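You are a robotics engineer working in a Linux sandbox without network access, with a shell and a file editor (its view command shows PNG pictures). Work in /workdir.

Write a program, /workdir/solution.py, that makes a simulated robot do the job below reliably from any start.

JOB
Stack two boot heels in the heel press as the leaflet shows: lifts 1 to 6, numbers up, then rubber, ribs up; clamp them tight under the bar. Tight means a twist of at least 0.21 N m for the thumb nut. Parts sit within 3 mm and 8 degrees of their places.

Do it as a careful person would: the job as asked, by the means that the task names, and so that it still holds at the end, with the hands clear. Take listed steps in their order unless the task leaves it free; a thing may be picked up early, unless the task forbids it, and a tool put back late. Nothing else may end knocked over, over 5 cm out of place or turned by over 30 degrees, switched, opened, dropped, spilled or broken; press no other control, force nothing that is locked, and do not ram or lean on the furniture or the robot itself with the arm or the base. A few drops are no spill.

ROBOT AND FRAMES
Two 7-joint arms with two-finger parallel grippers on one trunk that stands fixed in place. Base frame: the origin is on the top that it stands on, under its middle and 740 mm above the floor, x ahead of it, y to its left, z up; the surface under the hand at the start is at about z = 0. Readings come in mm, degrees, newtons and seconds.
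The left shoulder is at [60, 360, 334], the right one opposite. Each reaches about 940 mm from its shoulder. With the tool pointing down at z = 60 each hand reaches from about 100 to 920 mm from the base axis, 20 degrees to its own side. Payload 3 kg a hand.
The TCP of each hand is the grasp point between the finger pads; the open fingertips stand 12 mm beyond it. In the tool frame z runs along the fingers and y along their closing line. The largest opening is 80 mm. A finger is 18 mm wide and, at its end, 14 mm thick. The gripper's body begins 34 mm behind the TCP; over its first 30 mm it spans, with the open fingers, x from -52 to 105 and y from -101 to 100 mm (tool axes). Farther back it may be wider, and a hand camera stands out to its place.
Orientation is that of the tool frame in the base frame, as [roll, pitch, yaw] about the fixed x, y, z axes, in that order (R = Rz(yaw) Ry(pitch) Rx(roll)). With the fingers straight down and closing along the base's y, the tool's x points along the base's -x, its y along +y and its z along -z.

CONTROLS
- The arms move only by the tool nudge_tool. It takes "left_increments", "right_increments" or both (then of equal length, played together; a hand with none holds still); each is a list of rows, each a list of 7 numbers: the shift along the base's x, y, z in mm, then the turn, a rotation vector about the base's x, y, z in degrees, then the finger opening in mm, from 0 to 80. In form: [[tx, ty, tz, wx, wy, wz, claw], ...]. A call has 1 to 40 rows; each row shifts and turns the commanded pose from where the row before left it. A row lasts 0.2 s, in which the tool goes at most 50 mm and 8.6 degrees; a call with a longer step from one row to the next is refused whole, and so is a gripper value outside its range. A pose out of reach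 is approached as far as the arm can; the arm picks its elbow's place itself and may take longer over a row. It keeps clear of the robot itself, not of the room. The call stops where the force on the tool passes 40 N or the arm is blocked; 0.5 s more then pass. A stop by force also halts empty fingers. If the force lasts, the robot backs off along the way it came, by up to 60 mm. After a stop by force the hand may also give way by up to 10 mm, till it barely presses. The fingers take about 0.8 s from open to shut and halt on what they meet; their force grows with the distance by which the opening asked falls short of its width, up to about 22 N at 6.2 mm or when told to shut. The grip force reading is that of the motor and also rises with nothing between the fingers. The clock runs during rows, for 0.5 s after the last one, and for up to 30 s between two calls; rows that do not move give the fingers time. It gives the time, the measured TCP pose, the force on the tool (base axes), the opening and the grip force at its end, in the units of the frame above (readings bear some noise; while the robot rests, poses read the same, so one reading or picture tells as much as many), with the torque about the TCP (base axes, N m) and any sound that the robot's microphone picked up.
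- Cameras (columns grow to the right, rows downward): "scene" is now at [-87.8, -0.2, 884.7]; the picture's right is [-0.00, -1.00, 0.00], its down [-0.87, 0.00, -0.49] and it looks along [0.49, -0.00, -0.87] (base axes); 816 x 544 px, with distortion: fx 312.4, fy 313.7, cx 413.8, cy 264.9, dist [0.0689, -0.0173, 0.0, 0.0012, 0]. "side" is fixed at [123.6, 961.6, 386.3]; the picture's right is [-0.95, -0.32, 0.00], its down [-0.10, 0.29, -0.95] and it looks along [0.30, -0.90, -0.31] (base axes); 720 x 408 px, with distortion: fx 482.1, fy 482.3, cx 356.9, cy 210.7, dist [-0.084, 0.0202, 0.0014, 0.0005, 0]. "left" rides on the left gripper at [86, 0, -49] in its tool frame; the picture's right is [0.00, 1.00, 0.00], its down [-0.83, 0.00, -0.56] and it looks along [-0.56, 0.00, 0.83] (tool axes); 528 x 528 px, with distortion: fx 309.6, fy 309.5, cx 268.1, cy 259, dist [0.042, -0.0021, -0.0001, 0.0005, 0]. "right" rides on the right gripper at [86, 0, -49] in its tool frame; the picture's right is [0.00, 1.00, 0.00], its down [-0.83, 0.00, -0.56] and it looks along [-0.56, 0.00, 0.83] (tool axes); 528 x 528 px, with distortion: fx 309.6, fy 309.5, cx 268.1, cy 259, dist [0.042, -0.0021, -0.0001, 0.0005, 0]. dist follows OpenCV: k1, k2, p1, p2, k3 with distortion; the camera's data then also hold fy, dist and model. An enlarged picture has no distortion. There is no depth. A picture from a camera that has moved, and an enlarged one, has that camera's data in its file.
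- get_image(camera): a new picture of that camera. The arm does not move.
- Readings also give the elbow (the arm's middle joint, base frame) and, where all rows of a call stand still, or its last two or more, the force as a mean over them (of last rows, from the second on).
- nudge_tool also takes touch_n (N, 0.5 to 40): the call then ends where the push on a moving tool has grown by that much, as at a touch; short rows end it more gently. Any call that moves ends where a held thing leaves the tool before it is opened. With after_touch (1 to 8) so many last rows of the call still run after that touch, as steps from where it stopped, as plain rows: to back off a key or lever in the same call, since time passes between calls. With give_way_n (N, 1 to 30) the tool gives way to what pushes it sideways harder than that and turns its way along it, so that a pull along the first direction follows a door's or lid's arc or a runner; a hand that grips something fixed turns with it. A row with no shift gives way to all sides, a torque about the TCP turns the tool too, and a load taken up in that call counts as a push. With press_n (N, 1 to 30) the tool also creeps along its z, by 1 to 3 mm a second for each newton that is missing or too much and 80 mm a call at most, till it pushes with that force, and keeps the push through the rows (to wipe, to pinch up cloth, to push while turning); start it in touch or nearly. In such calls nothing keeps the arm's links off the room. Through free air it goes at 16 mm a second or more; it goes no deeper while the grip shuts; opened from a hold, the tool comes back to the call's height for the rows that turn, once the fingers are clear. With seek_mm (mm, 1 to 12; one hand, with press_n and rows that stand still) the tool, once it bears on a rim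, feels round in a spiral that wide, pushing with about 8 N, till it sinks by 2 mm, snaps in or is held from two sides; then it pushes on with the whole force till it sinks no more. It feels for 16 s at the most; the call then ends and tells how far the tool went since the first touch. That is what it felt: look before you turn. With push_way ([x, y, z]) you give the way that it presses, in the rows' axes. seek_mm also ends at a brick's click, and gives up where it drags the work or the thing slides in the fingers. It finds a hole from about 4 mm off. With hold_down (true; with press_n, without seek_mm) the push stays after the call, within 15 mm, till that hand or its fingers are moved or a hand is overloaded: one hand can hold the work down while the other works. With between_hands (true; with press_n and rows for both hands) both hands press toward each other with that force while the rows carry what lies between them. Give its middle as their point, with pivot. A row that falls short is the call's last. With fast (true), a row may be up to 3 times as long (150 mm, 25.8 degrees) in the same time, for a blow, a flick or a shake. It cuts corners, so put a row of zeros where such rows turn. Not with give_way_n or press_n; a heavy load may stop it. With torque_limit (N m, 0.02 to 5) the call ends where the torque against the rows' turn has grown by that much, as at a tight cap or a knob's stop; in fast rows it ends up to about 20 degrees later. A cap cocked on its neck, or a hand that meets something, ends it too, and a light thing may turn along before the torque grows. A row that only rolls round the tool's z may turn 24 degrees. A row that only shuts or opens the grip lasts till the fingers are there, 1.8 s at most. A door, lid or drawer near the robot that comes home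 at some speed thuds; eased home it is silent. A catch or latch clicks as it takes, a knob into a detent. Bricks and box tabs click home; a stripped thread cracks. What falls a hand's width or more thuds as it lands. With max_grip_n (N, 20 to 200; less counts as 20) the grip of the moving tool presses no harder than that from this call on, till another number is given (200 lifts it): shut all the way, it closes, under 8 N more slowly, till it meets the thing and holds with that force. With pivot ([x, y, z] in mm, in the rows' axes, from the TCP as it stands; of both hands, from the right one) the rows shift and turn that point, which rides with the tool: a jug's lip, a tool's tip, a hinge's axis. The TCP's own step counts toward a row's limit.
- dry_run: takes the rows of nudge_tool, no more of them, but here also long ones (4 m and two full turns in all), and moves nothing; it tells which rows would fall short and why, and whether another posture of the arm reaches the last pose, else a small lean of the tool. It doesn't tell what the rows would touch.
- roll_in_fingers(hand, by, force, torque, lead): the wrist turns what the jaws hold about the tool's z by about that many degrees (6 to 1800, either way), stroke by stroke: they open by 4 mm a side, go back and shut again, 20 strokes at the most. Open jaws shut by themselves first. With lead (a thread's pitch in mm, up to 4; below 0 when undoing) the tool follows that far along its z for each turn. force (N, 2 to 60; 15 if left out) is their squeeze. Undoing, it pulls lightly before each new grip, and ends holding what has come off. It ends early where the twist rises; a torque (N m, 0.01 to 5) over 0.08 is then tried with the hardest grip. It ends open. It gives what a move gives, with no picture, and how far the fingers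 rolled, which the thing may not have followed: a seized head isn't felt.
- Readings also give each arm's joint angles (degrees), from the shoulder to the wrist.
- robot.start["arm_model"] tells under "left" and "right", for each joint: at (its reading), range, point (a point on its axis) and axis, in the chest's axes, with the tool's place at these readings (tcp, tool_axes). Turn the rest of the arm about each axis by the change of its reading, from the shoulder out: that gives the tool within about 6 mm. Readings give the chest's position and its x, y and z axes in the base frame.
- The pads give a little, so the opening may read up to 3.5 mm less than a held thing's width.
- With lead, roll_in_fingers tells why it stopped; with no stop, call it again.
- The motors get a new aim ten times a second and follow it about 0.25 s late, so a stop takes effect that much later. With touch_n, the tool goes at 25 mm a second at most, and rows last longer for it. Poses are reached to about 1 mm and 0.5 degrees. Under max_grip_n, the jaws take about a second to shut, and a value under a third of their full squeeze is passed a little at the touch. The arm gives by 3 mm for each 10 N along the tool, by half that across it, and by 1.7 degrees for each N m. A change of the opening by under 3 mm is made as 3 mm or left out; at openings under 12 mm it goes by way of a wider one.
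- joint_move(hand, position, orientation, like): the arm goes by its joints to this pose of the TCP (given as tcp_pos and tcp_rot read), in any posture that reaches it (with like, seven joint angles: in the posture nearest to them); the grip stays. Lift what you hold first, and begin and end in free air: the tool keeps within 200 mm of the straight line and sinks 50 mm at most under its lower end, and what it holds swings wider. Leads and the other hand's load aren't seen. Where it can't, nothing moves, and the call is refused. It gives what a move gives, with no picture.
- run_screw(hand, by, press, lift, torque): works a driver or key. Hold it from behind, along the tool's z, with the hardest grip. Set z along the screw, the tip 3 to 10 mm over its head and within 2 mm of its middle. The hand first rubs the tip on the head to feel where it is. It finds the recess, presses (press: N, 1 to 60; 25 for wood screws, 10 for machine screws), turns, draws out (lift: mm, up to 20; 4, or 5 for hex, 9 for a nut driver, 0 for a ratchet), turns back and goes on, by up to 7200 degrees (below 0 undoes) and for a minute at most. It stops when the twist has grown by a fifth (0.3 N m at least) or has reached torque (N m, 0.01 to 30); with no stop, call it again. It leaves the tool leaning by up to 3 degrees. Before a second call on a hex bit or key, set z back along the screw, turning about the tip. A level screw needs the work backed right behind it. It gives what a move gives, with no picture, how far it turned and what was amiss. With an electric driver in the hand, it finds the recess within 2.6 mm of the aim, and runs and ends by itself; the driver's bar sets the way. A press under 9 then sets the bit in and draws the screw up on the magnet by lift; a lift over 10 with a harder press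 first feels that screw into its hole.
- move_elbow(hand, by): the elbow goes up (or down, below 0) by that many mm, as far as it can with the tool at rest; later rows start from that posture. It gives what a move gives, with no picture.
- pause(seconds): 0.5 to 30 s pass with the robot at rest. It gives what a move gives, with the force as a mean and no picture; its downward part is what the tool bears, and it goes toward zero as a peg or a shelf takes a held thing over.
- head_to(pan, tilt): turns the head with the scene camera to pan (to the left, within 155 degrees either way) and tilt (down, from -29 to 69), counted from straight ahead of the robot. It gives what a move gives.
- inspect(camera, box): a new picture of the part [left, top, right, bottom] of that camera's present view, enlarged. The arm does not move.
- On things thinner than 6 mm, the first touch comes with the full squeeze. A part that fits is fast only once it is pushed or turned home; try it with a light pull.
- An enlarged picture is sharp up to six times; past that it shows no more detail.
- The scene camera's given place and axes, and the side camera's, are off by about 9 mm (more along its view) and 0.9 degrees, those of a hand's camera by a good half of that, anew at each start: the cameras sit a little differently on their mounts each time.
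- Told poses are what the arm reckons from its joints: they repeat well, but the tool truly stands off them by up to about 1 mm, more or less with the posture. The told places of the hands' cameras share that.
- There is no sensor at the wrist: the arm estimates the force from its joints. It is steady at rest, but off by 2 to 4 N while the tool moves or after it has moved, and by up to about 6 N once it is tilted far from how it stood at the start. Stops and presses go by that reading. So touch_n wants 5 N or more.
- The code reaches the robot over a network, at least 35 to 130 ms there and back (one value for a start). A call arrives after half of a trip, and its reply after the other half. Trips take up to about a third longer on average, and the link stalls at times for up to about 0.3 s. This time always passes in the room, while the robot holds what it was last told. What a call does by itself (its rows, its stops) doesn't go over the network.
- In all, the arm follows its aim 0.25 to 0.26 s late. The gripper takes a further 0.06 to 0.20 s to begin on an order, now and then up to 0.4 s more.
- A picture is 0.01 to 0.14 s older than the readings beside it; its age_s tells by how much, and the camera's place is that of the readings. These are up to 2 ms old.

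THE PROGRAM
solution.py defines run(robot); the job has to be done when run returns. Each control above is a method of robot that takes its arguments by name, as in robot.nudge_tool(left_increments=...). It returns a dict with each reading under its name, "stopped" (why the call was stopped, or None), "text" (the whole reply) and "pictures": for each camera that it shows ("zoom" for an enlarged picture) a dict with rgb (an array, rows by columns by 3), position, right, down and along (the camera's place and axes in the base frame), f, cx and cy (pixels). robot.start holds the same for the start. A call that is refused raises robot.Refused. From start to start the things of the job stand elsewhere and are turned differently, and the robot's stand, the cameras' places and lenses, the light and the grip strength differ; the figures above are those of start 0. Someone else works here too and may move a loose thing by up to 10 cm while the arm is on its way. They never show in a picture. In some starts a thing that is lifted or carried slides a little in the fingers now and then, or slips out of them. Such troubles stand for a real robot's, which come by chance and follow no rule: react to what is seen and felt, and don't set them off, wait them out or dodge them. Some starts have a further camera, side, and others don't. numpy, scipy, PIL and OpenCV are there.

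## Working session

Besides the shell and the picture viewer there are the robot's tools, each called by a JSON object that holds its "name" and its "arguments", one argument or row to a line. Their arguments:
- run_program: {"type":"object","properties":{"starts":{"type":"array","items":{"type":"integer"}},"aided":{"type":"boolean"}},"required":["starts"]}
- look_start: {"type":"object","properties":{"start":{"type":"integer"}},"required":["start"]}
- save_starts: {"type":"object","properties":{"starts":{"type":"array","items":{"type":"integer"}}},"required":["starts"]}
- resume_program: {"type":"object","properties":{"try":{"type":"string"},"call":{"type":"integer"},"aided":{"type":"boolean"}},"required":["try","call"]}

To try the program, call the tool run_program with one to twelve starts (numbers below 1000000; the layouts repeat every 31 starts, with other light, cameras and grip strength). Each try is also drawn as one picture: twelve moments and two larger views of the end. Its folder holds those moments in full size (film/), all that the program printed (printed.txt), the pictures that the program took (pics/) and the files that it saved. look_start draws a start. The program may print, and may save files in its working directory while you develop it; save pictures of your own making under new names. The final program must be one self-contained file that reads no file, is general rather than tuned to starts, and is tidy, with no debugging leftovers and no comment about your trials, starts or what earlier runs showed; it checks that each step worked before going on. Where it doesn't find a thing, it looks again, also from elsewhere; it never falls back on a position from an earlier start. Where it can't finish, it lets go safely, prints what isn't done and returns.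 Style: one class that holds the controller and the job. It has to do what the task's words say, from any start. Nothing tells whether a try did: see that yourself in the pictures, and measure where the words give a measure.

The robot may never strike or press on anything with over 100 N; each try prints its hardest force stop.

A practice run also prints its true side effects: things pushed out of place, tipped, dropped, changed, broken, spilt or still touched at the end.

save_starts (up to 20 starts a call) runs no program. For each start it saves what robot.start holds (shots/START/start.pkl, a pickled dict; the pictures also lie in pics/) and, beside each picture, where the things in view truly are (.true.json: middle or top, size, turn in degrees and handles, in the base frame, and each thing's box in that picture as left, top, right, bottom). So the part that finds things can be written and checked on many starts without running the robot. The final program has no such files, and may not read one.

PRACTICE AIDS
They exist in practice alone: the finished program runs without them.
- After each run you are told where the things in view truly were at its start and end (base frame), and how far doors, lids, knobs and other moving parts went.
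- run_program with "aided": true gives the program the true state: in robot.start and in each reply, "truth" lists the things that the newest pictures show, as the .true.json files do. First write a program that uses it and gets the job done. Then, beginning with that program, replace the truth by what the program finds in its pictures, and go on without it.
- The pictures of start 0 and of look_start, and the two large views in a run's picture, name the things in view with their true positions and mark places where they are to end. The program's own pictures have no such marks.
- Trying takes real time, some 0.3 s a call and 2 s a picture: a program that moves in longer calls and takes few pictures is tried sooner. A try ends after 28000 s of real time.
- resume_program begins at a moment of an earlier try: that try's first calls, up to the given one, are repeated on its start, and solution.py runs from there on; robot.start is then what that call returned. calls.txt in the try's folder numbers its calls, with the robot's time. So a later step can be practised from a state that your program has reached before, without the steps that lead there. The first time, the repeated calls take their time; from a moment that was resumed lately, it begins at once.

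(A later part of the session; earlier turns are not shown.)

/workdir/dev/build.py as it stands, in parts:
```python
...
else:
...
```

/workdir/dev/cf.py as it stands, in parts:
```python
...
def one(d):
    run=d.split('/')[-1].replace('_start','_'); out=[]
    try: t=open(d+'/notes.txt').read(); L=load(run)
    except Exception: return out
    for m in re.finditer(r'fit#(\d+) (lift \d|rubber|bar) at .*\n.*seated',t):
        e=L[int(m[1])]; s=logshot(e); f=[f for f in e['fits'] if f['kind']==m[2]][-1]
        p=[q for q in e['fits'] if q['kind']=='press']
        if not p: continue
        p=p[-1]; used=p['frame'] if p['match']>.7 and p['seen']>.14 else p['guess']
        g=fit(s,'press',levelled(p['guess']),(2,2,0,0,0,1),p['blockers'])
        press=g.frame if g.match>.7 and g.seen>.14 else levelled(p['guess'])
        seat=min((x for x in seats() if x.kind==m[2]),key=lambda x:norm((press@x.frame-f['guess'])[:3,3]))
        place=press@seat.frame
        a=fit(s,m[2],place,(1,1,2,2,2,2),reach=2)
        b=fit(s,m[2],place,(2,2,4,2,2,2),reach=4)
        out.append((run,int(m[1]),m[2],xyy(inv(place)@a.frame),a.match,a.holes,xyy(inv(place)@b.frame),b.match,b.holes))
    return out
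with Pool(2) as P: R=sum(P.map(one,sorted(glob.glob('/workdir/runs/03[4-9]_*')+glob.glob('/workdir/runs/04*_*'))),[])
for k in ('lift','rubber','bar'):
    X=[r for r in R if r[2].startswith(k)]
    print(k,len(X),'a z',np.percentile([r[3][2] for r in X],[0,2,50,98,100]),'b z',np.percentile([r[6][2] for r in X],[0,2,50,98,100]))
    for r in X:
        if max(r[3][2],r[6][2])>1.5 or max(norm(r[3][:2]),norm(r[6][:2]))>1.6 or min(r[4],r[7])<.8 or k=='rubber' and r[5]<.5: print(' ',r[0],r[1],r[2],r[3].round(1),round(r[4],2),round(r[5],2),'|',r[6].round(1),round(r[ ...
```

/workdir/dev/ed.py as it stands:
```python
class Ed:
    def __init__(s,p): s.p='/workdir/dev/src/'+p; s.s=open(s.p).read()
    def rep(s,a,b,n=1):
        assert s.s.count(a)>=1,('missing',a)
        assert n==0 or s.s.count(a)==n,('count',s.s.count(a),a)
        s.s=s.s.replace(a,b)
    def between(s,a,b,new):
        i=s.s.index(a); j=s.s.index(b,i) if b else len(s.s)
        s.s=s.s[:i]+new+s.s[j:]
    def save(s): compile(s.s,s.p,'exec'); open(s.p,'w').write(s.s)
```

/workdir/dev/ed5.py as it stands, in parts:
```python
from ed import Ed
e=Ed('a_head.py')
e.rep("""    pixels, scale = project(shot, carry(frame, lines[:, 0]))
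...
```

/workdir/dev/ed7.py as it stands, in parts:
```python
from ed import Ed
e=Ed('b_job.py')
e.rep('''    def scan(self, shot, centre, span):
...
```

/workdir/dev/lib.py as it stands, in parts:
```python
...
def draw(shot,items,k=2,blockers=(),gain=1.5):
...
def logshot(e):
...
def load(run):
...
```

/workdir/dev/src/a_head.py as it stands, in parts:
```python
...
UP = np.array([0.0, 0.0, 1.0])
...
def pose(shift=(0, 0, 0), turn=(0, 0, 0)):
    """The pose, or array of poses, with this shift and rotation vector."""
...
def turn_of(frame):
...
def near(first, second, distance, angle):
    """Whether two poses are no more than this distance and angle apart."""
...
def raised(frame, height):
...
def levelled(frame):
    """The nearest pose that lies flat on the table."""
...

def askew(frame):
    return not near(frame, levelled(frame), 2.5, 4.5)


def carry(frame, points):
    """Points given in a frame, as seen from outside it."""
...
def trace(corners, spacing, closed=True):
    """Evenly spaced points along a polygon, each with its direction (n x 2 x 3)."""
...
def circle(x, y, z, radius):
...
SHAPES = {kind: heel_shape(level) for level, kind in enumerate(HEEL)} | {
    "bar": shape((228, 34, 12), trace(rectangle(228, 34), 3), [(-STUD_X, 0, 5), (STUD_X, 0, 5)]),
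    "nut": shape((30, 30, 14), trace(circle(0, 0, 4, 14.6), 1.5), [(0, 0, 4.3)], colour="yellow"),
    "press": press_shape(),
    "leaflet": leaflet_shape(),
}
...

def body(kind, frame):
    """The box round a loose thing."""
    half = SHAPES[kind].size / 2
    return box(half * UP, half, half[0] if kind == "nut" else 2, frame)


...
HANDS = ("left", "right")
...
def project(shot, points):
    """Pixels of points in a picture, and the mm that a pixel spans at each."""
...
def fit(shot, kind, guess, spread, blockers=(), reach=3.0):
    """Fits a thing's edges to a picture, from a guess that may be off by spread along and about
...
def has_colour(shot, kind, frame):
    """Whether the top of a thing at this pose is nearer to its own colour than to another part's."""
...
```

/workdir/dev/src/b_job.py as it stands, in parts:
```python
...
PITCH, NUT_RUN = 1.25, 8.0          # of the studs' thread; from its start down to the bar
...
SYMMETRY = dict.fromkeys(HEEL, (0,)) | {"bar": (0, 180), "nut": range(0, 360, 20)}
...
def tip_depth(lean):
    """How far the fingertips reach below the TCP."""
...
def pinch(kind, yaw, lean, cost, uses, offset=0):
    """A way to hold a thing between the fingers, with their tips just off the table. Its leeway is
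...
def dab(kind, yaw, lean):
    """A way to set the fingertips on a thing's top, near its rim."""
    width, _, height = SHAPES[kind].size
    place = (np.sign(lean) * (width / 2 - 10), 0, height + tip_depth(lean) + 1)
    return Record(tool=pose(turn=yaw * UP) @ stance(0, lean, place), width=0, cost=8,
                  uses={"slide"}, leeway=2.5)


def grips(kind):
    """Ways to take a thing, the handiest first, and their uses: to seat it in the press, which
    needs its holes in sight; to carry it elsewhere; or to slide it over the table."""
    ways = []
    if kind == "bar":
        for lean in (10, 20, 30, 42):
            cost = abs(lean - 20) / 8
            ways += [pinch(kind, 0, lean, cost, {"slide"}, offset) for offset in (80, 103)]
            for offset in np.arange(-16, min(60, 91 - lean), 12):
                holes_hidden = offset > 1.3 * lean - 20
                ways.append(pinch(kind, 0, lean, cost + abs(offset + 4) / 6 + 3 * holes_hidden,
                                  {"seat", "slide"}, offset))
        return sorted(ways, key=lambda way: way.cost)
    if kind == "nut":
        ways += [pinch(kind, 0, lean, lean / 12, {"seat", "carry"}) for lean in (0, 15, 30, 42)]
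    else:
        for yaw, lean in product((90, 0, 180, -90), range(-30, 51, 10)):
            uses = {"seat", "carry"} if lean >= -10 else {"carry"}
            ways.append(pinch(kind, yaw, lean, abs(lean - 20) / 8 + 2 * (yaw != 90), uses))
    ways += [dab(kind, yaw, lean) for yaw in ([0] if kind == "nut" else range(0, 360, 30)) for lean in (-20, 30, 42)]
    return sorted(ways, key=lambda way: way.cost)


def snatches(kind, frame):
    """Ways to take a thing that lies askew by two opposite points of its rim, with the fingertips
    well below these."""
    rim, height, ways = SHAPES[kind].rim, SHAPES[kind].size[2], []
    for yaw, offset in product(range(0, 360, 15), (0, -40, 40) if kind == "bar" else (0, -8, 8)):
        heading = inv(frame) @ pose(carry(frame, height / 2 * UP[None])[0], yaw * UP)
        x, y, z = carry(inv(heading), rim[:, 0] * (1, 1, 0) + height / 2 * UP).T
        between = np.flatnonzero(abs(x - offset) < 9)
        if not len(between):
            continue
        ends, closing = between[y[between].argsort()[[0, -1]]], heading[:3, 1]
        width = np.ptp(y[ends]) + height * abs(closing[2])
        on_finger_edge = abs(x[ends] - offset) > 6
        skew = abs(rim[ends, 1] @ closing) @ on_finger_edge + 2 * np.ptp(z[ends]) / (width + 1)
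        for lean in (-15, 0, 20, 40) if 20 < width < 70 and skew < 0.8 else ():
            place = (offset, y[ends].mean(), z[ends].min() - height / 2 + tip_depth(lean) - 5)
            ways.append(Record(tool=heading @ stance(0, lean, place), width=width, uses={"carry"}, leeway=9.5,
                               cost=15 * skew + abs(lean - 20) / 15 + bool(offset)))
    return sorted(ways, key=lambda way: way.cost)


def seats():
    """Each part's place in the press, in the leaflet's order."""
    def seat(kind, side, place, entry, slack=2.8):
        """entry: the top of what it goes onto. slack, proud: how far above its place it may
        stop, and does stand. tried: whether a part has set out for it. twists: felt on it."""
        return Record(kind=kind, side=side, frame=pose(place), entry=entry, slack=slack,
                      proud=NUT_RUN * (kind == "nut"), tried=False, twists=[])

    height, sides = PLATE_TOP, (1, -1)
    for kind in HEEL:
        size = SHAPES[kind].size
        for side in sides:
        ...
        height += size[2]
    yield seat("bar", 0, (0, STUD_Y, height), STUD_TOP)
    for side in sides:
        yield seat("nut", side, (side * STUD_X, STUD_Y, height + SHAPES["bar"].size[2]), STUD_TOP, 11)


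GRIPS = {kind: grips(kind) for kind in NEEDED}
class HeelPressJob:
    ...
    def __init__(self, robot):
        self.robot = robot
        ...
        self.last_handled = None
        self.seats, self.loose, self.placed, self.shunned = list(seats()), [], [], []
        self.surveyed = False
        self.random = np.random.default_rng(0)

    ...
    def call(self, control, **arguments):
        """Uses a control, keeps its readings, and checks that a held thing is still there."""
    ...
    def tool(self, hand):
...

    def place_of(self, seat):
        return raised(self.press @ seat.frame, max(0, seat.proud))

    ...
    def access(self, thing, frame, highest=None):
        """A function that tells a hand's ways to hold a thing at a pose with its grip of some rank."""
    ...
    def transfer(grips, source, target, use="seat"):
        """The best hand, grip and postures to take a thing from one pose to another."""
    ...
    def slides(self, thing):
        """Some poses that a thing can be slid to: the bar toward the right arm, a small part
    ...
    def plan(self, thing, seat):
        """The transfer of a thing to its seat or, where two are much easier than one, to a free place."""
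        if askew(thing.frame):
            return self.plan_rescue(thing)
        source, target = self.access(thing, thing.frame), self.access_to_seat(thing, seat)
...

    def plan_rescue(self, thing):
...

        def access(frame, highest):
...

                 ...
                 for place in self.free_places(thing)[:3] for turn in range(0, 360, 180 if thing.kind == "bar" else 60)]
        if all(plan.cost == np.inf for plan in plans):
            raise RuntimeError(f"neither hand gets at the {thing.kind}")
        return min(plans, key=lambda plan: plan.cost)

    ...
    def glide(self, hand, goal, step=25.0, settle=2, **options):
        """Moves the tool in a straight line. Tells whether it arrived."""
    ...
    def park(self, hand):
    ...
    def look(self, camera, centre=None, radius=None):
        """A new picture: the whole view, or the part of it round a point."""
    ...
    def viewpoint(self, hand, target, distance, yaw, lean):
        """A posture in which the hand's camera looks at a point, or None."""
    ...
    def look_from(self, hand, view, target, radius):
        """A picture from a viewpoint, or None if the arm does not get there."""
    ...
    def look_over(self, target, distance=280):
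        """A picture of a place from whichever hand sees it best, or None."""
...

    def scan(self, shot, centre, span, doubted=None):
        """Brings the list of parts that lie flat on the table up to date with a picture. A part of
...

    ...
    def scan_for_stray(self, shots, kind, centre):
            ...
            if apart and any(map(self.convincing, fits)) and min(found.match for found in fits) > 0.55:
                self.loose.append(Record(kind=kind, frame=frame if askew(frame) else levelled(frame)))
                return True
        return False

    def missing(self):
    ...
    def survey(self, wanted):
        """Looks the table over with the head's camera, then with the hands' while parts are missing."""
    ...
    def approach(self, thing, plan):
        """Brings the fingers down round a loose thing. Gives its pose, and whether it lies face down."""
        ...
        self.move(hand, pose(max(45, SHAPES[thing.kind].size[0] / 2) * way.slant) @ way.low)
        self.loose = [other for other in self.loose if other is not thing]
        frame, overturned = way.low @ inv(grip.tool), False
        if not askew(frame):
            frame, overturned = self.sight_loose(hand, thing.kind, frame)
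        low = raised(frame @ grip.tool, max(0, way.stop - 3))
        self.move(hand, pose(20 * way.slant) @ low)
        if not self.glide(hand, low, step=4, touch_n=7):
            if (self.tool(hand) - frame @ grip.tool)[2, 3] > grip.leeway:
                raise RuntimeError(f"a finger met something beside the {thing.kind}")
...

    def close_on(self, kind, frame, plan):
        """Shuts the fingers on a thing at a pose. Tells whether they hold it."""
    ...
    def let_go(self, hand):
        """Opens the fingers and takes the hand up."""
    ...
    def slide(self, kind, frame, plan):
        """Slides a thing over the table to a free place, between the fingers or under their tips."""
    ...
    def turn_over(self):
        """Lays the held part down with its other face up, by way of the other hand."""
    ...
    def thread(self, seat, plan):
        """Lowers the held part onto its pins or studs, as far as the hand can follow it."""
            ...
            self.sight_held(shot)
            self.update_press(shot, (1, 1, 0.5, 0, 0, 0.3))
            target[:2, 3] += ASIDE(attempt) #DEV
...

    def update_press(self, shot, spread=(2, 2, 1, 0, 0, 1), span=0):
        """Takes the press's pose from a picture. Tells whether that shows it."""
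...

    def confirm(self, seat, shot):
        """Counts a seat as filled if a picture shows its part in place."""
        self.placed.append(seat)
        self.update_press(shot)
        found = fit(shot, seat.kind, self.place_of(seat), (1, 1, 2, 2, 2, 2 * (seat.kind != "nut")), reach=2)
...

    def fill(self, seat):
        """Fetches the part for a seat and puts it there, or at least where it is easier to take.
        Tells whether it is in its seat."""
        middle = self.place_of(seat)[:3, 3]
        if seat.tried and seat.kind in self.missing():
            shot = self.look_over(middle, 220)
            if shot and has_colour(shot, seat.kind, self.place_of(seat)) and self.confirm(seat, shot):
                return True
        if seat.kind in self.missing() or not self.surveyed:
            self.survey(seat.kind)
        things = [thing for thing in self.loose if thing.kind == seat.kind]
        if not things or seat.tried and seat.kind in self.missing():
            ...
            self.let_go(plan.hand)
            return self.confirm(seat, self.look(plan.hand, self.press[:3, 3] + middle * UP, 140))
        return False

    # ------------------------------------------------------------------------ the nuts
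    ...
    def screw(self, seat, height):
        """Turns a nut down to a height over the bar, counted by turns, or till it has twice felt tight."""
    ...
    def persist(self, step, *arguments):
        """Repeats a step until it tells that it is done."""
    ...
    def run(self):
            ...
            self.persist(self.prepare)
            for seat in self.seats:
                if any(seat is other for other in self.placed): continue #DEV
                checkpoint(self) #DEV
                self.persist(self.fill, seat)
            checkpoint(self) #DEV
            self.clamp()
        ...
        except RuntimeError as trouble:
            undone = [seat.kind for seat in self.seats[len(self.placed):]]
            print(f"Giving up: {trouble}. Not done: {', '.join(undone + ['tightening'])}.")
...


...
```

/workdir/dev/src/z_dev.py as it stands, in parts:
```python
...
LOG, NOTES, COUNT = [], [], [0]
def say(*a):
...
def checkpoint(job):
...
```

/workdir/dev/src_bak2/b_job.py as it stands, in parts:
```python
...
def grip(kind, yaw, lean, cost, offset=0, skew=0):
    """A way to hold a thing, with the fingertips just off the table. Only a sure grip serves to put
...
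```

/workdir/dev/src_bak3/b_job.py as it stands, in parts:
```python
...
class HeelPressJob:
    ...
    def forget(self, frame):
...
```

```bash
cd /workdir/dev; python3 - <<'E'
s=open('cf.py').read()
s=s.replace("a=fit(s,m[2],place,(1,1,2,2,2,2),reach=2)","a=fit(s,m[2],place,(1,1,.3,.7,.7,2),reach=1.2)").replace("b=fit(s,m[2],place,(2,2,4,2,2,2),reach=4)","b=fit(s,m[2],place,(1,1,0,0,0,2),reach=1.5)")
s=s[:s.index("for k in ('lift'")]+'''
for k in ('lift','rubber','bar'):
    X=[r for r in R if r[2].startswith(k)]
    for n,j in (('a',3),('b',6)):
        print(k,n,len(X),'z',np.percentile([r[j][2] for r in X],[0,50,100]),'xy',np.percentile([norm(r[j][:2]) for r in X],[50,98,100]),'match',np.sort([r[j+1] for r in X])[:7],'holes',np.sort([r[j+2] for r in X])[:6])
    for r in X:
        if min(r[4],r[7])<.7 or r[5]<.3 or (r[0],r[1])in(('041_0',212),): print(' ',r[0],r[1],r[2],r[3].round(1),round(r[4],2),round(r[5],2),'|',r[6].round(1),round(r[7],2),round(r[8],2))
'''
open('cf2.py','w').write(s)
E
python3 cf2.py | head -40
```

```text
lift a 252 z [-0.22  0.08  0.5 ] xy [0.45 1.18 1.65] match [0.68 0.71 0.72 0.72 0.73 0.73 0.74] holes [0.31 0.38 0.38 0.42 0.46 0.46]
lift b 252 z [-0.  0.  0.] xy [0.44 1.19 1.67] match [0.67 0.69 0.71 0.71 0.72 0.72 0.73] holes [0.27 0.38 0.42 0.46 0.46 0.5 ]
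  034_19 51 lift 3 [-0.1 -0.1  0.5  0.6 -0.1  0.4] 0.9 0.62 | [-0.1 -0.2  0.   0.  -0.   0.5] 0.69 0.58
  034_43 87 lift 4 [ 0.2 -1.6  0.2  0.3 -0.1  0. ] 0.68 0.31 | [ 0.2 -1.7  0.   0.  -0.   0. ] 0.67 0.27
rubber a 35 z [-0.19 -0.08  0.1 ] xy [0.48 1.89 2.08] match [0.79 0.84 0.88 0.91 0.92 0.92 0.93] holes [0.15 0.27 0.65 0.81 0.81 0.81]
rubber b 35 z [-0. -0.  0.] xy [0.46 1.93 2.07] match [0.8  0.84 0.88 0.91 0.92 0.92 0.92] holes [0.15 0.19 0.65 0.73 0.81 0.81]
  034_43 121 rubber [-0.5 -2.  -0.  -0.2 -0.2 -0.5] 0.84 0.27 | [-0.5 -2.  -0.  -0.  -0.  -0.5] 0.84 0.19
  041_35 163 rubber [ 0.2 -0.8  0.  -0.2  0.2  0.2] 0.79 0.15 | [ 0.2 -0.8  0.  -0.   0.   0.1] 0.8 0.15
bar a 18 z [-0.04  0.16  0.38] xy [0.54 1.08 1.15] match [0.13 0.21 0.21 0.81 0.94 0.95 0.95] holes [0.27 0.31 0.31 0.35 0.38 0.46]
bar b 18 z [-0.  0.  0.] xy [0.6  1.18 1.21] match [0.13 0.17 0.21 0.72 0.91 0.93 0.94] holes [0.19 0.31 0.31 0.31 0.35 0.38]
  041_0 163 bar [-1.1  0.4 -0.   0.   0.4 -0.1] 0.21 0.31 | [-1.1  0.1 -0.  -0.   0.  -0. ] 0.21 0.31
  041_0 175 bar [-0.1 -0.5 -0.   0.   0.  -0.4] 0.21 0.27 | [ 0.  -0.1 -0.   0.   0.   0.5] 0.17 0.19
  041_0 212 bar [ 0.1  0.8  0.3 -0.1 -1.   0. ] 0.81 0.31 | [ 0.3  1.  -0.  -0.   0.   0.2] 0.72 0.31
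  041_33 162 bar [-0.9  0.4  0.   0.   0.4  0.7] 0.13 0.35 | [-1.1  0.4  0.  -0.   0.   0.7] 0.13 0.31
```

```bash
cd /workdir/dev; cat > p1.py <<'E'
from ed import Ed
e=Ed('a_head.py')
e.rep('''def askew(frame):
    return not near(frame, levelled(frame), 2.5, 4.5)


''','')
e.rep('''def body(kind, frame):''','''def askew(thing):
    """Whether some of a part's underside is clearly off the table."""
    return carry(thing.frame, SHAPES[thing.kind].rim[:, 0] * (1, 1, 0))[:, 2].max() > 4


def body(kind, frame):''')
e.save()
e=Ed('b_job.py')
e.rep('''    """A way to set the fingertips on a thing's top, near its rim."""
    width, _, height = SHAPES[kind].size
    place = (np.sign(lean) * (width / 2 - 10), 0, height + tip_depth(lean) + 1)
''','''    """A way to set the fingertips on a thing's top."""
    *sides, height = SHAPES[kind].size
    place = (np.sign(lean) * (min(sides) / 2 - 10), 0, height + tip_depth(lean) + 1)
''')
e.rep('''                                  {"seat", "slide"}, offset))
        return sorted(ways, key=lambda way: way.cost)
    if kind == "nut":''','''                                  {"seat", "slide"}, offset))
    elif kind == "nut":''')
e.rep('''    ways += [dab(kind, yaw, lean) for yaw in ([0] if kind == "nut" else range(0, 360, 30)) for lean in (-20, 30, 42)]
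''','''    ways += [dab(kind, yaw, lean) for yaw in range(0, 360 // len(SYMMETRY[kind]), 30) for lean in (-20, 30, 42)]
''')
e.rep('''        heading = inv(frame) @ pose(carry(frame, height / 2 * UP[None])[0], yaw * UP)
''','''        heading = inv(frame) @ pose(centre, yaw * UP)
''')
e.rep('''    rim, height, ways = SHAPES[kind].rim, SHAPES[kind].size[2], []
''','''    rim, height, ways = SHAPES[kind].rim, SHAPES[kind].size[2], []
    centre = carry(frame, height / 2 * UP[None])[0]
''')
e.rep('''            place = (offset, y[ends].mean(), z[ends].min() - height / 2 + tip_depth(lean) - 5)
''','''            tips = max(z[ends].min() - height / 2 - 5, 1.3 - centre[2])
            place = (offset, y[ends].mean(), tips + tip_depth(lean))
''')
e.rep('''    def seat(kind, side, place, entry, slack=2.8):
''','''    def seat(kind, side, place, entry):
''')
e.rep('''        return Record(kind=kind, side=side, frame=pose(place), entry=entry, slack=slack,
                      proud=NUT_RUN * (kind == "nut"), tried=False, twists=[])
''','''        return Record(kind=kind, side=side, frame=pose(place), entry=entry, proud=NUT_RUN * (kind == "nut"),
                      slack={"rubber": 1.5, "nut": 11}.get(kind, 2.8), tried=False, filled=False, twists=[])
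''')
e.rep('''STUD_TOP, 11)''','''STUD_TOP)''')
e.rep('''        self.seats, self.loose, self.placed, self.shunned = list(seats()), [], [], []
''','''        self.seats, self.loose, self.shunned = list(seats()), [], []
''')
e.rep('''    def place_of(self, seat):''','''    @property
    def placed(self):
        return [seat for seat in self.seats if seat.filled]

    def place_of(self, seat):''')
e.rep('''        if askew(thing.frame):
            return self.plan_rescue''','''        if askew(thing):
            return self.plan_rescue''')
e.rep('askew(thing.frame)','askew(thing)',0)
e.rep('''                self.loose.append(Record(kind=kind, frame=frame if askew(frame) else levelled(frame)))
''','''                stray = Record(kind=kind, frame=frame)
                self.loose.append(stray if askew(stray) else Record(kind=kind, frame=levelled(frame)))
''')
e.rep('''        self.loose = [other for other in self.loose if other is not thing]
        frame, overturned = way.low @ inv(grip.tool), False
        if not askew(frame):
''','''        self.forget(thing)
        frame, overturned = way.low @ inv(grip.tool), False
        if not askew(thing):
''')
e.rep('''    def scan(self, shot, centre, span, doubted=None):''','''    def forget(self, thing):
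        self.loose = [other for other in self.loose if other is not thing]

    def scan(self, shot, centre, span, doubted=None):''')
e.rep('''        if all(plan.cost == np.inf for plan in plans):
''','''        if all(plan.cost == np.inf for plan in plans):
            self.forget(thing)
''')
e.rep('''        if not self.glide(hand, low, step=4, touch_n=7):
            if (self.tool(hand) - frame''','''        if not self.glide(hand, low, step=2 if askew(thing) else 4, touch_n=7):
            if (self.tool(hand) - frame''')
e.rep('''self.update_press(shot, (1, 1, 0.5, 0, 0, 0.3))''','''self.update_press(shot, (1, 1, 0, 0, 0, 0.3))''')
e.rep('''spread=(2, 2, 1, 0, 0, 1), span=0):''','''spread=(2, 2, 0, 0, 0, 1), span=0):''')
e.between('''        self.placed.append(seat)
''','''    def fill(self, seat):''','''        seat.filled = True
        self.update_press(shot)
        place = self.place_of(seat)
        if seat.kind == "nut":
            found = fit(shot, seat.kind, place, (1, 1, 2, 2, 2, 0), reach=2)
        else:
            found = fit(shot, seat.kind, place, (1, 1, 0.3, 0.7, 0.7, 2), reach=1.2)
        say("seated", seat.kind, (inv(place) @ found.frame)[:3, 3], found.match, found.holes) #DEV
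        seat.filled = (found.seen > 0.3 and found.match > 0.6 and (seat.kind != "rubber" or found.holes > 0.45)
                       and norm((found.frame - place)[:2, 3]) < 3 and near(found.frame, place, 5.5, 6))
        return seat.filled

    def look_for_seated(self, seat):
        """Looks whether a seat holds its part, when that may have fallen into or out of it."""
        shot = self.look_over(self.place_of(seat)[:3, 3], 220)
        if shot:
            seat.filled = has_colour(shot, seat.kind, self.place_of(seat)) and self.confirm(seat, shot)
        return seat.filled

    def stacks_are_whole(self):
        """Looks at the top of each stack, unless something may be lying on it."""
        tops = {seat.side: seat for seat in self.placed}
        if self.missing() or any(map(askew, self.loose)) or 0 in tops or all(map(self.look_for_seated, tops.values())):
            return True
        self.last_handled = self.press[:3, 3]
        return False

''')
e.rep('''        middle = self.place_of(seat)[:3, 3]
        if seat.tried and seat.kind in self.missing():
            shot = self.look_over(middle, 220)
            if shot and has_colour(shot, seat.kind, self.place_of(seat)) and self.confirm(seat, shot):
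                return True
        if seat.kind in self.missing() or not self.surveyed:
            self.survey(seat.kind)
''','''        if seat.tried and seat.kind in self.missing() and self.look_for_seated(seat):
            return True
        if seat.kind in self.missing() or not self.surveyed:
            self.survey(seat.kind)
            if seat.tried and not self.stacks_are_whole():
                return False
''')
e.rep('''self.press[:3, 3] + middle * UP, 140))
        return False
''','''raised(self.press, seat.frame[2, 3])[:3, 3], 140))
        return False

    def build(self, number):
        """Works on the first empty seat. Tells whether so many seats are filled."""
        self.fill(next(seat for seat in self.seats if not seat.filled))
        return len(self.placed) >= number
''')
e.rep('''            for seat in self.seats:
                if any(seat is other for other in self.placed): continue #DEV
                checkpoint(self) #DEV
                self.persist(self.fill, seat)
''','''            for number in range(1, len(self.seats) + 1):
                if len(self.placed) >= number: continue #DEV
                checkpoint(self) #DEV
                self.persist(self.build, number)
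''')
e.rep('''for seat in self.seats[len(self.placed):]]''','''for seat in self.seats if not seat.filled]''')
e.save()
E
python3 p1.py; grep -n "def fill" -A42 src/b_job.py | cut -c1-140; cat pt.sh; cat pt.py | head -60
```

```text
1005:    def fill(self, seat):
1006-        """Fetches the part for a seat and puts it there, or at least where it is easier to take.
1007-        Tells whether it is in its seat."""
1008-        if seat.tried and seat.kind in self.missing() and self.look_for_seated(seat):
1009-            return True
1010-        if seat.kind in self.missing() or not self.surveyed:
1011-            self.survey(seat.kind)
1012-            if seat.tried and not self.stacks_are_whole():
1013-                return False
1014-        things = [thing for thing in self.loose if thing.kind == seat.kind]
1015-        if not things or seat.tried and seat.kind in self.missing():
1016-            raise RuntimeError(f"the {seat.kind} is not to be seen")
1017-        thing = max(things, key=lambda thing: (askew(thing), seat.side * (inv(self.press) @ thing.frame)[0, 3]))
1018-        while seat.kind == "bar" and self.cramped(thing, seat) and norm((self.press - self.home)[:2, 3]) < 22:
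1019-            self.make_room()
1020-            say("room", self.press[:2, 3], turn_of(self.press)) #DEV
1021-        plan = self.plan(thing, seat)
1022-        say("plan", seat.kind, seat.side, thing.frame[:2, 3], plan.hand, plan.cost, plan.parking, "direct" if plan.use == "seat" else p
1023-        frame, overturned = self.approach(thing, plan)
1024-        if plan.grip.width and not self.close_on(thing.kind, frame, plan):
1025-            raise RuntimeError(f"the fingers did not close on the {thing.kind}")
1026-        if plan.use == "slide":
1027-            self.slide(thing.kind, frame, plan)
1028-        elif overturned:
1029-            self.turn_over()
1030-        elif plan.use == "carry":
1031-            self.set_down()
1032-        else:
1033-            self.thread(seat, plan)
1034-            self.let_go(plan.hand)
1035-            return self.confirm(seat, self.look(plan.hand, raised(self.press, seat.frame[2, 3])[:3, 3], 140))
1036-        return False
1037-
1038-    def build(self, number):
1039-        """Works on the first empty seat. Tells whether so many seats are filled."""
1040-        self.fill(next(seat for seat in self.seats if not seat.filled))
1041-        return len(self.placed) >= number
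1042-
1043-    # ------------------------------------------------------------------------ the nuts
1044-
1045-    def nut_offset(self, hand, seat, tool):
1046-        """How far beside a tool pose the nut is seen to stand: the press may creep under the strokes."""
1047-        place = self.place_of(seat)
export OMP_NUM_THREADS=1 OPENBLAS_NUM_THREADS=1
(python3 plan_test.py "list($1)[::2]" > /tmp/a.txt &  python3 plan_test.py "list($1)[1::2]" > /tmp/b.txt; wait); cat /tmp/a.txt /tmp/b.txt | sort -ncat: pt.py: No such file or directory
```

```bash
cd /workdir/dev; cat > p2.py <<'E'
from ed import Ed
e=Ed('b_job.py')
e.rep('''        """Fetches the part for a seat and puts it there, or at least where it is easier to take.
        Tells whether it is in its seat."""
        if seat.tried and seat.kind in self.missing() and self.look_for_seated(seat):
            return True
''','''        """Fetches the part for a seat and puts it there, or at least where it is easier to take."""
        if seat.tried and seat.kind in self.missing() and self.look_for_seated(seat):
            return
''')
e.rep('''            if seat.tried and not self.stacks_are_whole():
                return False
''','''            if seat.tried and not self.stacks_are_whole():
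                return
''')
e.rep('''            return self.confirm(seat, self.look(plan.hand, raised(self.press, seat.frame[2, 3])[:3, 3], 140))
        return False
''','''            self.confirm(seat, self.look(plan.hand, raised(self.press, seat.frame[2, 3])[:3, 3], 140))
''')
e.rep('''        """Counts a seat as filled if a picture shows its part in place."""''','''        """Counts a seat as filled if a picture shows its part in place, and tells whether it does."""''')
e.save()
E
python3 p2.py; cat plan_test.py; cat e16.py
```

```text
from why import *
class Sim(HeelPressJob):
    """kinematics only"""
    def put(s,hand,j):
        T=tool_at(hand,np.array(j)); s.now[hand+'_joint angles']=list(j); s.now[hand+'_tcp_pos']=T[:3,3]; s.now[hand+'_tcp_rot']=Rotation.from_matrix(T[:3,:3]).as_euler('xyz',degrees=True)
    def call(s,c,**k):
        s.put(k['hand'],k['like']); s.legs+=1; return dict(stopped=None)
    def rise(s,*a): pass
    def route(s,*a,**k):
        s.routes+=1
        r=super().route(*a,**k)
        if len(r): return r
        else:
            s.fails+=1
            import copy,os; os.makedirs('/tmp/rf',exist_ok=True); pickle.dump((copy.deepcopy({k:v for k,v in s.__dict__.items() if k!='robot'}),a),open(f'/tmp/rf/{n}_{a[0]}_{int(a[1][0])}_{int(s.joints(a[0])[0])}.pkl','wb'))
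            if len(sys.argv)>2: e=np.array([s.joints(a[0]),a[1]]); print('   ',a[0],e.round().tolist(),s.clearance(a[0],e).round(),tool_at(a[0],e)[:,:3,3].round().tolist(),s.joints(OTHER[a[0]])[0].round())
            return r
for n in eval(sys.argv[1]):
    job=setup(n); job.__class__=Sim; job.legs=job.fails=job.routes=0; t=time.time(); o=[]; job.home=job.press
    P,Lf,lo=job.press,job.leaflet,job.loose; job.press=job.leaflet=None; job.loose=[]
    for h in HANDS:
        T=job.tool(h); T[0,3]=min(T[0,3],440); T[2,3]=max(390,T[2,3]); j=solve_joints(h,T); job.put(h,j[norm(j-job.joints(h),axis=1).argmin()])
    try:
        for h in HANDS: job.park(h)
    except RuntimeError: o.append('PARKFAIL')
    job.press,job.leaflet=P,Lf
    for hand in HANDS:
        views=[]; target=P[:3,3]+14*UP
        for yaw in range(-120, 121, 20):
            choices = (job.viewpoint(hand, target, 240, yaw, lean) for lean in (10, 25, 45))
            views += islice((view for view in choices if view and view.costs.min() < 4), 1)
        o.append(f'v{len(views)}')
        try:
            for i in (0,len(views)//2,-1): job.reach(hand,views[i],views[i].costs.argmin())
            job.park(hand)
        except RuntimeError: o.append('CALFAIL')
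    job.loose=lo
    for seat in job.seats:
        th=[x for x in job.loose if x.kind==seat.kind]
        if not th: o.append('--'); job.placed.append(seat); continue
        th=max(th,key=lambda x:seat.side*(inv(job.press)@x.frame)[0,3]); txt=''
        try:
            while seat.kind=='bar' and job.cramped(th,seat) and norm((job.press-job.home)[:2,3])<22:
                base=np.array([60,355.]); st=max((job.press@s.frame for s in job.seats[-2:]),key=lambda s:norm(s[:2,3]-base)); a=st[:2,3]-base; a=inv(job.press)[:2,:2]@(18*a/norm(a))
                sd=np.sign((inv(job.press)@st)[0,3]); job.press=job.press@pose((a[0],a[1]*.38,0),(0,0,sd*np.degrees(a[1]/160))); txt+='~'
            for k in range(3):
                p=job.plan(th,seat); txt+=f"{p.hand[0]}{p.cost:.0f}"+('' if p.grip.width else '*')
                if seat.kind=='bar': txt+=f"@{p.grip.tool[0,3]:.0f}"
                try:
                    job.reach(p.hand,p.pick,p.parking); job.opening[p.hand]=p.grip.width
                    job.held=Record(kind=th.kind,hand=p.hand,hold=inv(p.grip.tool)); p.use=='slide' or job.travel(p.hand,p.put.joints[p.parking])
                except RuntimeError: txt+='ROUTE'
                job.held=None
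                if p.use=='seat': break
                txt+='>'; th.frame=p.put.low@inv(p.grip.tool)
        except RuntimeError: txt+=f'NO:{seat.kind[-1] if seat.kind[0]=="l" else seat.kind}({th.frame[0,3]:.0f},{th.frame[1,3]:.0f})'
        o.append(txt); job.loose=[x for x in job.loose if x is not th]; job.placed.append(seat)
    for seat in job.seats[-2:]:
        try: p=job.plan_strokes(seat); o.append(f"S{p.way.hand[0]}{p.sweep}/{p.cost:.0f}"); job.reach(p.way.hand,p.way,p.parking)
        except RuntimeError: o.append('S-NO')
    print(n,job.home[:2,3].astype(int),' '.join(o),f'| {job.fails}/{job.routes} {time.time()-t:.0f}s',flush=True)
def EXPERIMENT(job):
    rng=np.random.default_rng(int(abs(job.now['left_tcp_pos'][0]*10+job.now['right_tcp_pos'][1]*1000))+SEED)
    todo={i:n for i,n in DROPS(rng).items()}
    real=job.thread
    def thread(seat,plan):
        i=[s is seat for s in job.seats].index(True)
        if not todo.get(i): return real(seat,plan)
        todo[i]-=1; seat.tried=True
        how=rng.choice(['edge','press','leaflet','part']) if seat.kind!='bar' else rng.choice(['press','press','edge'])
        others=[t for t in job.loose]
        if how=='part' and not others: how='press'
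        for _ in range(60):
            if how=='press': p=carry(job.press,np.array([[rng.uniform(-110,110),rng.uniform(-55,55),0]]))[0]
            elif how=='edge': p=carry(job.press,np.array([[rng.uniform(-60,60),rng.uniform(45,80),0]]))[0]
            elif how=='leaflet': p=carry(job.leaflet,np.array([[rng.uniform(-190,190),rng.uniform(-30,-10),0]]))[0]
            else: p=others[rng.integers(len(others))].frame[:3,3]+np.r_[rng.normal(0,16,2),0]
            tool=pose(turn=rng.uniform(-60,60)*UP)@plan.put.low; tool[:3,3]=(p[0],p[1],rng.uniform(125,150))
            w=job.hand_gap(tool,80,job.fixtures(),job.held)>10 and job.posture(plan.hand,tool)
            if w and np.isfinite(w.costs[plan.parking]): break
        else: return real(seat,plan)
        job.travel(plan.hand,w.joints[plan.parking]); job.nudge(plan.hand,np.zeros((2,6)))
        job.held=None; job.set_fingers(plan.hand,80)
        print('DROP',i,seat.kind,how,p[:2].round(),'call',COUNT[0],'pic',len(LOG)); say('DROP',i,seat.kind,how,p[:2].round())
        raise RuntimeError('dropped')
    job.thread=thread
    job.run()
SEED=0
def DROPS(rng): return {int(i):1 for i in rng.choice(17,7,replace=False)}
SEED=1
def DROPS(rng): return {int(i):1 for i in list(rng.choice(14,4,replace=False))+[14,15,16]}
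```

```bash
cd /workdir/dev; sed -i 's/job.placed.append(seat)/seat.filled=True/g' plan_test.py; grep -l "placed" *.py; cat > e17.py <<'E'
def EXPERIMENT(job):
    job.persist(job.prepare); job.survey(None)
    bar=[t for t in job.loose if t.kind=='bar'][0]
    keep=GRIPS['bar']; GRIPS['bar']=[g for g in keep if not g.width]
    src=job.access(bar,bar.frame)
    plans=[(job.transfer(GRIPS['bar'],src,job.access(bar,p),'slide'),p) for p in job.slides(bar)]
    plan,place=min(plans,key=lambda x:x[0].cost); print('bar',bar.frame[:2,3],turn_of(bar.frame),'->',place[:2,3],plan.cost)
    frame,_=job.approach(bar,plan); job.slide('bar',frame,plan)
    bar=[t for t in job.loose if t.kind=='bar'][0]; print('now',bar.frame[:2,3],turn_of(bar.frame))
    GRIPS['bar']=keep
    seat=job.seats[-2]; nut=[t for t in job.loose if t.kind=='nut'][0]
    plan=job.plan(nut,seat); frame,_=job.approach(nut,plan); print(job.close_on('nut',frame,plan))
    keep=GRIPS['nut']; GRIPS['nut']=keep+[pinch('nut',90,15,1,{'carry'})]
    job.held.plan=plan
    try: job.turn_over()
    except RuntimeError as e: print('turn',e)
    GRIPS['nut']=keep
    print([(t.frame[:2,3]) for t in job.loose if t.kind=='nut'], 'pic',len(LOG))
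    checkpoint(job)
E
python3 build.py dev - e17.py
```

```text
conv.py
e5.py
e6.py
e7.py
e8.py
e9.py
ed4.py
p1.py
why.py
```

{"name": "run_program", "arguments": {
  "starts": [0]
}}

```text
start 0: the program ran to its end; ended at 168 s after 81 calls; force stops 0; side effects: none; picture: runs/042_start0/film.png
truly, at the start (base frame, mm): heel press middle [232.0, 97.0, 44.0], turned -98.0 degrees; heel lift middle [211.0, 397.0, 4.0], turned -77.0 degrees; heel lift middle [426.0, -219.0, 4.0], turned -65.0 degrees; heel lift middle [197.0, -75.0, 4.0], turned -110.0 degrees; heel lift middle [335.0, 277.0, 4.0], turned -100.0 degrees; heel lift middle [238.0, -172.0, 4.0], turned -104.0 degrees; heel lift middle [428.0, 360.0, 4.0], turned -75.0 degrees; heel lift middle [315.0, -86.0, 4.0], turned -101.0 degrees; heel lift middle [223.0, 281.0, 4.0], turned -90.0 degrees; heel lift middle [461.0, -7.0, 4.0], turned -114.0 degrees; heel lift middle [318.0, 409.0, 4.0], turned -97.0 degrees; heel lift middle [465.0, 262.0, 4.0], turned -106.0 degrees; heel lift middle [413.0, -136.0, 4.0], turned -79.0 degrees; rubber top piece middle [444.0, 185.0, 3.0], turned -88.0 degrees; rubber top piece middle [314.0, -169.0, 3.0], turned -101.0 degrees; clamp bar middle [356.0, 109.0, 6.0], turned -78.0 degrees
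truly, at the end (base frame, mm): heel press middle [232.0, 97.0, 44.0], turned -98.0 degrees; heel lift middle [211.0, 397.0, 4.0], turned -77.0 degrees; heel lift middle [426.0, -219.0, 4.0], turned -65.0 degrees; heel lift middle [197.0, -75.0, 4.0], turned -110.0 degrees; heel lift middle [335.0, 277.0, 4.0], turned -100.0 degrees; heel lift middle [238.0, -172.0, 4.0], turned -104.0 degrees; heel lift middle [428.0, 360.0, 4.0], turned -75.0 degrees; heel lift middle [315.0, -86.0, 4.0], turned -101.0 degrees; heel lift middle [223.0, 281.0, 4.0], turned -90.0 degrees; heel lift middle [461.0, -7.0, 4.0], turned -114.0 degrees; heel lift middle [318.0, 409.0, 4.0], turned -97.0 degrees; heel lift middle [465.0, 262.0, 4.0], turned -106.0 degrees; heel lift middle [413.0, -136.0, 4.0], turned -79.0 degrees; rubber top piece middle [444.0, 185.0, 3.0], turned -88.0 degrees; rubber top piece middle [314.0, -169.0, 3.0], turned -101.0 degrees; clamp bar middle [377.0, 76.0, 6.0], turned -78.0 degrees
bar [355.2 109.9] [  0.    -0.   -77.61] -> [387.6   55.59] 8.006415828340975
now [376.72  75.51] [ -0.   -0.  -77.6]
True
[array([497.77, 146.92]), array([ 368.83, -162.53])] pic 23
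placed 0
calls 81 pictures 23 real 119 cpu 28 MB 246
```

```bash
cd /workdir/dev; grep -n "fit#.* nut\|handover" ../runs/042_start0/notes.txt | tail -6 | cut -c1-170; cat > /tmp/v.py <<'E'
import sys; sys.path.insert(0,'/workdir/dev')
from lib import *
L=load('042_0'); ims=[]
for i in (20,21,22):
    s=logshot(L[i]); f=[f for f in L[i]['fits'] if f['kind']=='nut'][-1]; u,sc=project(s,f['frame'][None,:3,3]+7*UP); r=int(30/sc[0]); x,y=u[0].astype(int)
    im=np.pad(s.image,((r,r),(r,r),(0,0)))[y:y+2*r,x:x+2*r]; ims.append(cv2.resize(np.clip(im*1.2,0,255).astype(np.uint8),(330,330),interpolation=cv2.INTER_CUBIC))
cv2.imwrite('/tmp/m.png',np.hstack(ims)[...,::-1])
E
python3 /tmp/v.py
```

```text
135:[57]   fit#20 nut at [437.4 118.3  -0. ] d [-0.1 -0.7 -0.   0.  -0.   0. ] seen 1.00 match 0.95 holes 1.00
139:[60] handover 4.93 [  34.  -17.   -7.  152.  109.   70. -169.] [ -3. -15.  13. 145.  84.  90. -70.] [ 369.99 -162.81]
146:[67]   fit#21 nut at [401.    0.3 379. ] d [-1.7 -0.6 -0.7 -0.   0.  -0. ] seen 1.00 match 0.70 holes 1.00
147:[67]   fit#21 nut at [400.3  -0.4 380.1] d [ 1.3 -0.1 -0.7 -0.2 -0.3 -0. ] seen 1.00 match 0.80 holes 1.00
148:[67]   fit#21 nut at [399.8  -0.8 380.9] d [ 0.7 -0.6  0.2 -0.1 -0.6  0. ] seen 1.00 match 0.90 holes 1.00
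163:[81]   fit#22 nut at [ 368.8 -162.5   -0. ] d [ 0.8  0.3 -0.   0.  -0.   0.1] seen 1.00 match 0.89 holes 0.62
```

View /tmp/m.png

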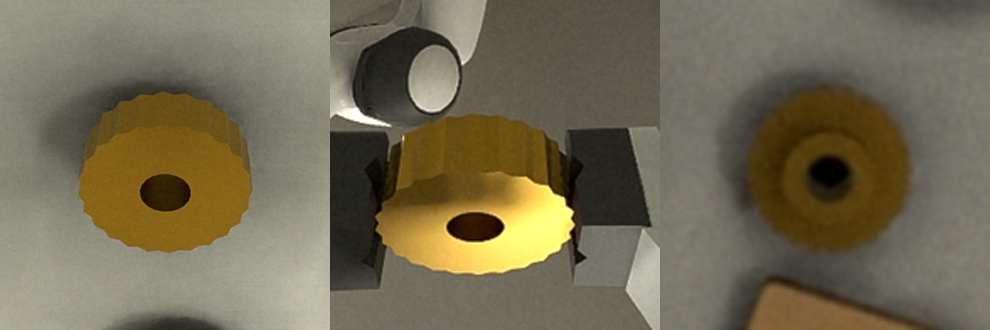

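```bash
cd /workdir/dev; tail -2 ../runs/042_start0/calls.txt | cut -c1-100; cat > e18.py <<'E'
def EXPERIMENT(job):
    seat=job.seats[-2]; nut=[t for t in job.loose if t.kind=='nut'][-1]
    plan=job.plan(nut,seat); frame,_=job.approach(nut,plan); print(job.close_on('nut',frame,plan),plan.use,'pic',len(LOG))
    job.thread(seat,plan); job.let_go(plan.hand)
    print(job.confirm(seat, job.look(plan.hand, raised(job.press, seat.frame[2, 3])[:3, 3], 140)), seat.proud); seat.filled=True
    job.screw(seat,3.0); print(np.round(seat.twists,2), 'pic',len(LOG))
    for h in HANDS: job.park(h)
    job.call('inspect',camera='scene',box=[0,0,816,544])
    v=job.viewpoint('right',job.place_of(seat)[:3,3],200,0,60) or job.viewpoint('right',job.place_of(seat)[:3,3],200,60,45)
    job.look_from('right',v,job.place_of(seat)[:3,3],60)
E
python3 build.py dev ../runs/042_start0/state_00.pkl e18.py
```

```text
78 167.7 s nudge_tool
79 167.8 s inspect
resume at call 81
```

{"name": "resume_program", "arguments": {
  "try": "042_start0",
  "call": 81
}}

```text
refused: call: 1 to 79 in that try
```

{"name": "resume_program", "arguments": {
  "try": "042_start0",
  "call": 79
}}

```text
start 0: the program ran to its end; ended at 172 s after 3 calls; force stops 0; side effects: none; picture: runs/043_start0/film.png
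truly, at the start (base frame, mm): heel press middle [232.0, 97.0, 44.0], turned -98.0 degrees; heel lift middle [211.0, 397.0, 4.0], turned -77.0 degrees; heel lift middle [426.0, -219.0, 4.0], turned -65.0 degrees; heel lift middle [197.0, -75.0, 4.0], turned -110.0 degrees; heel lift middle [335.0, 277.0, 4.0], turned -100.0 degrees; heel lift middle [238.0, -172.0, 4.0], turned -104.0 degrees; heel lift middle [428.0, 360.0, 4.0], turned -75.0 degrees; heel lift middle [315.0, -86.0, 4.0], turned -101.0 degrees; heel lift middle [223.0, 281.0, 4.0], turned -90.0 degrees; heel lift middle [461.0, -7.0, 4.0], turned -114.0 degrees; heel lift middle [318.0, 409.0, 4.0], turned -97.0 degrees; heel lift middle [465.0, 262.0, 4.0], turned -106.0 degrees; heel lift middle [413.0, -136.0, 4.0], turned -79.0 degrees; rubber top piece middle [444.0, 185.0, 3.0], turned -88.0 degrees; rubber top piece middle [314.0, -169.0, 3.0], turned -101.0 degrees; clamp bar middle [356.0, 109.0, 6.0], turned -78.0 degrees
truly, at the end (base frame, mm): heel press middle [232.0, 97.0, 44.0], turned -98.0 degrees; heel lift middle [211.0, 397.0, 4.0], turned -77.0 degrees; heel lift middle [426.0, -219.0, 4.0], turned -65.0 degrees; heel lift middle [197.0, -75.0, 4.0], turned -110.0 degrees; heel lift middle [335.0, 277.0, 4.0], turned -100.0 degrees; heel lift middle [238.0, -172.0, 4.0], turned -104.0 degrees; heel lift middle [428.0, 360.0, 4.0], turned -75.0 degrees; heel lift middle [315.0, -86.0, 4.0], turned -101.0 degrees; heel lift middle [223.0, 281.0, 4.0], turned -90.0 degrees; heel lift middle [461.0, -7.0, 4.0], turned -114.0 degrees; heel lift middle [318.0, 409.0, 4.0], turned -97.0 degrees; heel lift middle [465.0, 262.0, 4.0], turned -106.0 degrees; heel lift middle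 [413.0, -136.0, 4.0], turned -79.0 degrees; rubber top piece middle [444.0, 185.0, 3.0], turned -88.0 degrees; rubber top piece middle [314.0, -169.0, 3.0], turned -101.0 degrees; clamp bar middle [377.0, 76.0, 6.0], turned -78.0 degrees
Traceback (most recent call last):
  File "solution.py", line 1803, in run
    (EXPERIMENT or HeelPressJob.run)(job)
    ~~~~~~~~~~~~~~~~~~~~~~~~~~~~~~~~^^^^^
  File "solution.py", line 1814, in EXPERIMENT
    plan=job.plan(nut,seat); frame,_=job.approach(nut,plan); print(job.close_on('nut',frame,plan),plan.use,'pic',len(LOG))
                                     ~~~~~~~~~~~~^^^^^^^^^^
  File "solution.py", line 1347, in approach
    frame, overturned = self.sight_loose(hand, thing.kind, frame)
                        ~~~~~~~~~~~~~~~~^^^^^^^^^^^^^^^^^^^^^^^^^
  File "solution.py", line 1332, in sight_loose
    raise RuntimeError(f"the {kind} does not lie as it did")
RuntimeError: the nut does not lie as it did

calls 84 pictures 1 real 5 cpu 4 MB 168
```

```bash
cd /workdir/dev; grep "fit#" ../runs/043_start0/notes.txt | cut -c1-150; python3 - <<'E'
from lib import *
L=load('043_0'); s=logshot(L[0]); f=L[0]['fits'][0]
u,sc=project(s,f['frame'][None,:3,3]+7*UP); r=int(30/sc[0]); x,y=u[0].astype(int)
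a=np.clip(s.image*1.2,0,255).astype(np.uint8)[y-r:y+r,x-r:x+r]; b=draw(s,[('nut',f['frame'])],k=2,gain=1.2)[2*(y-r):2*(y+r),2*(x-r):2*(x+r)]
cv2.imwrite('/tmp/m.png',np.hstack([cv2.resize(i,(400,400),interpolation=cv2.INTER_CUBIC) for i in (a,b)])[...,::-1])
E
```

```text
[84]   fit#0 nut at [ 367.6 -163.3   -1. ] d [ 0.6  0.3 -1.  -0.   0.   0. ] seen 1.00 match 0.62 holes 0.31
[84]   fit#0 nut at [ 370.9 -161.3   -2.5] d [-0.2  0.2  0.  -0.1 -0.3 -0. ] seen 1.00 match 0.92 holes 0.15
[84]   fit#0 nut at [ 370.3 -158.9   -1.3] d [ 0.1 -0.2 -0.3  0.4  0.3  0.1] seen 1.00 match 0.95 holes 0.15
[84]   fit#0 nut at [ 349.9 -168.1   46.6] d [ 0.2 -0.3  0.3  0.   0.4  0. ] seen 1.00 match 0.39 holes 0.15
[84]   fit#0 nut at [ 389.4 -147.3   31.7] d [-0.1  0.6 -0.2 -0.1 -0.2 -0. ] seen 1.00 match 0.46 holes 0.31
```

View /tmp/m.png

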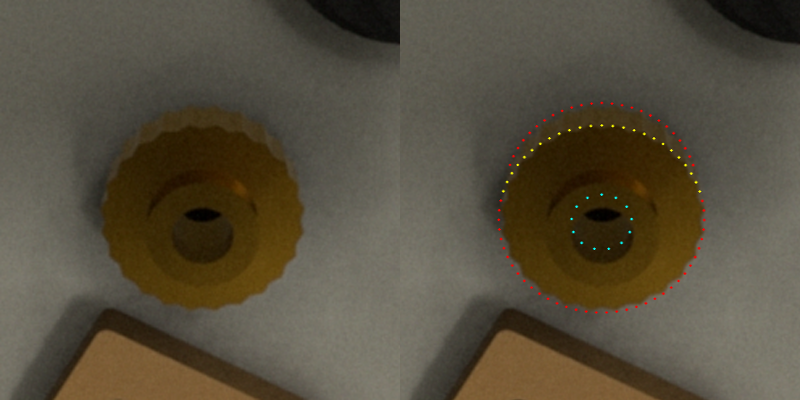

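```bash
cd /workdir/dev; python3 - <<'E'
s=open('e18.py').read()
s=s.replace("    seat=job.seats[-2]","""    n=SHAPES['nut']; n.rim=n.rim.copy(); n.rim[:,0,2]=0; n.size=np.array([30,30,10.]); n.holes=trace(circle(0,0,14,4.6),2)
    job.convincing=lambda f,seen=.3,holes=0: f.match>.55
    seat=job.seats[-2]""",1)
open('e18.py','w').write(s)
E
python3 build.py dev ../runs/042_start0/state_00.pkl e18.py
```

```text
resume at call 81
```

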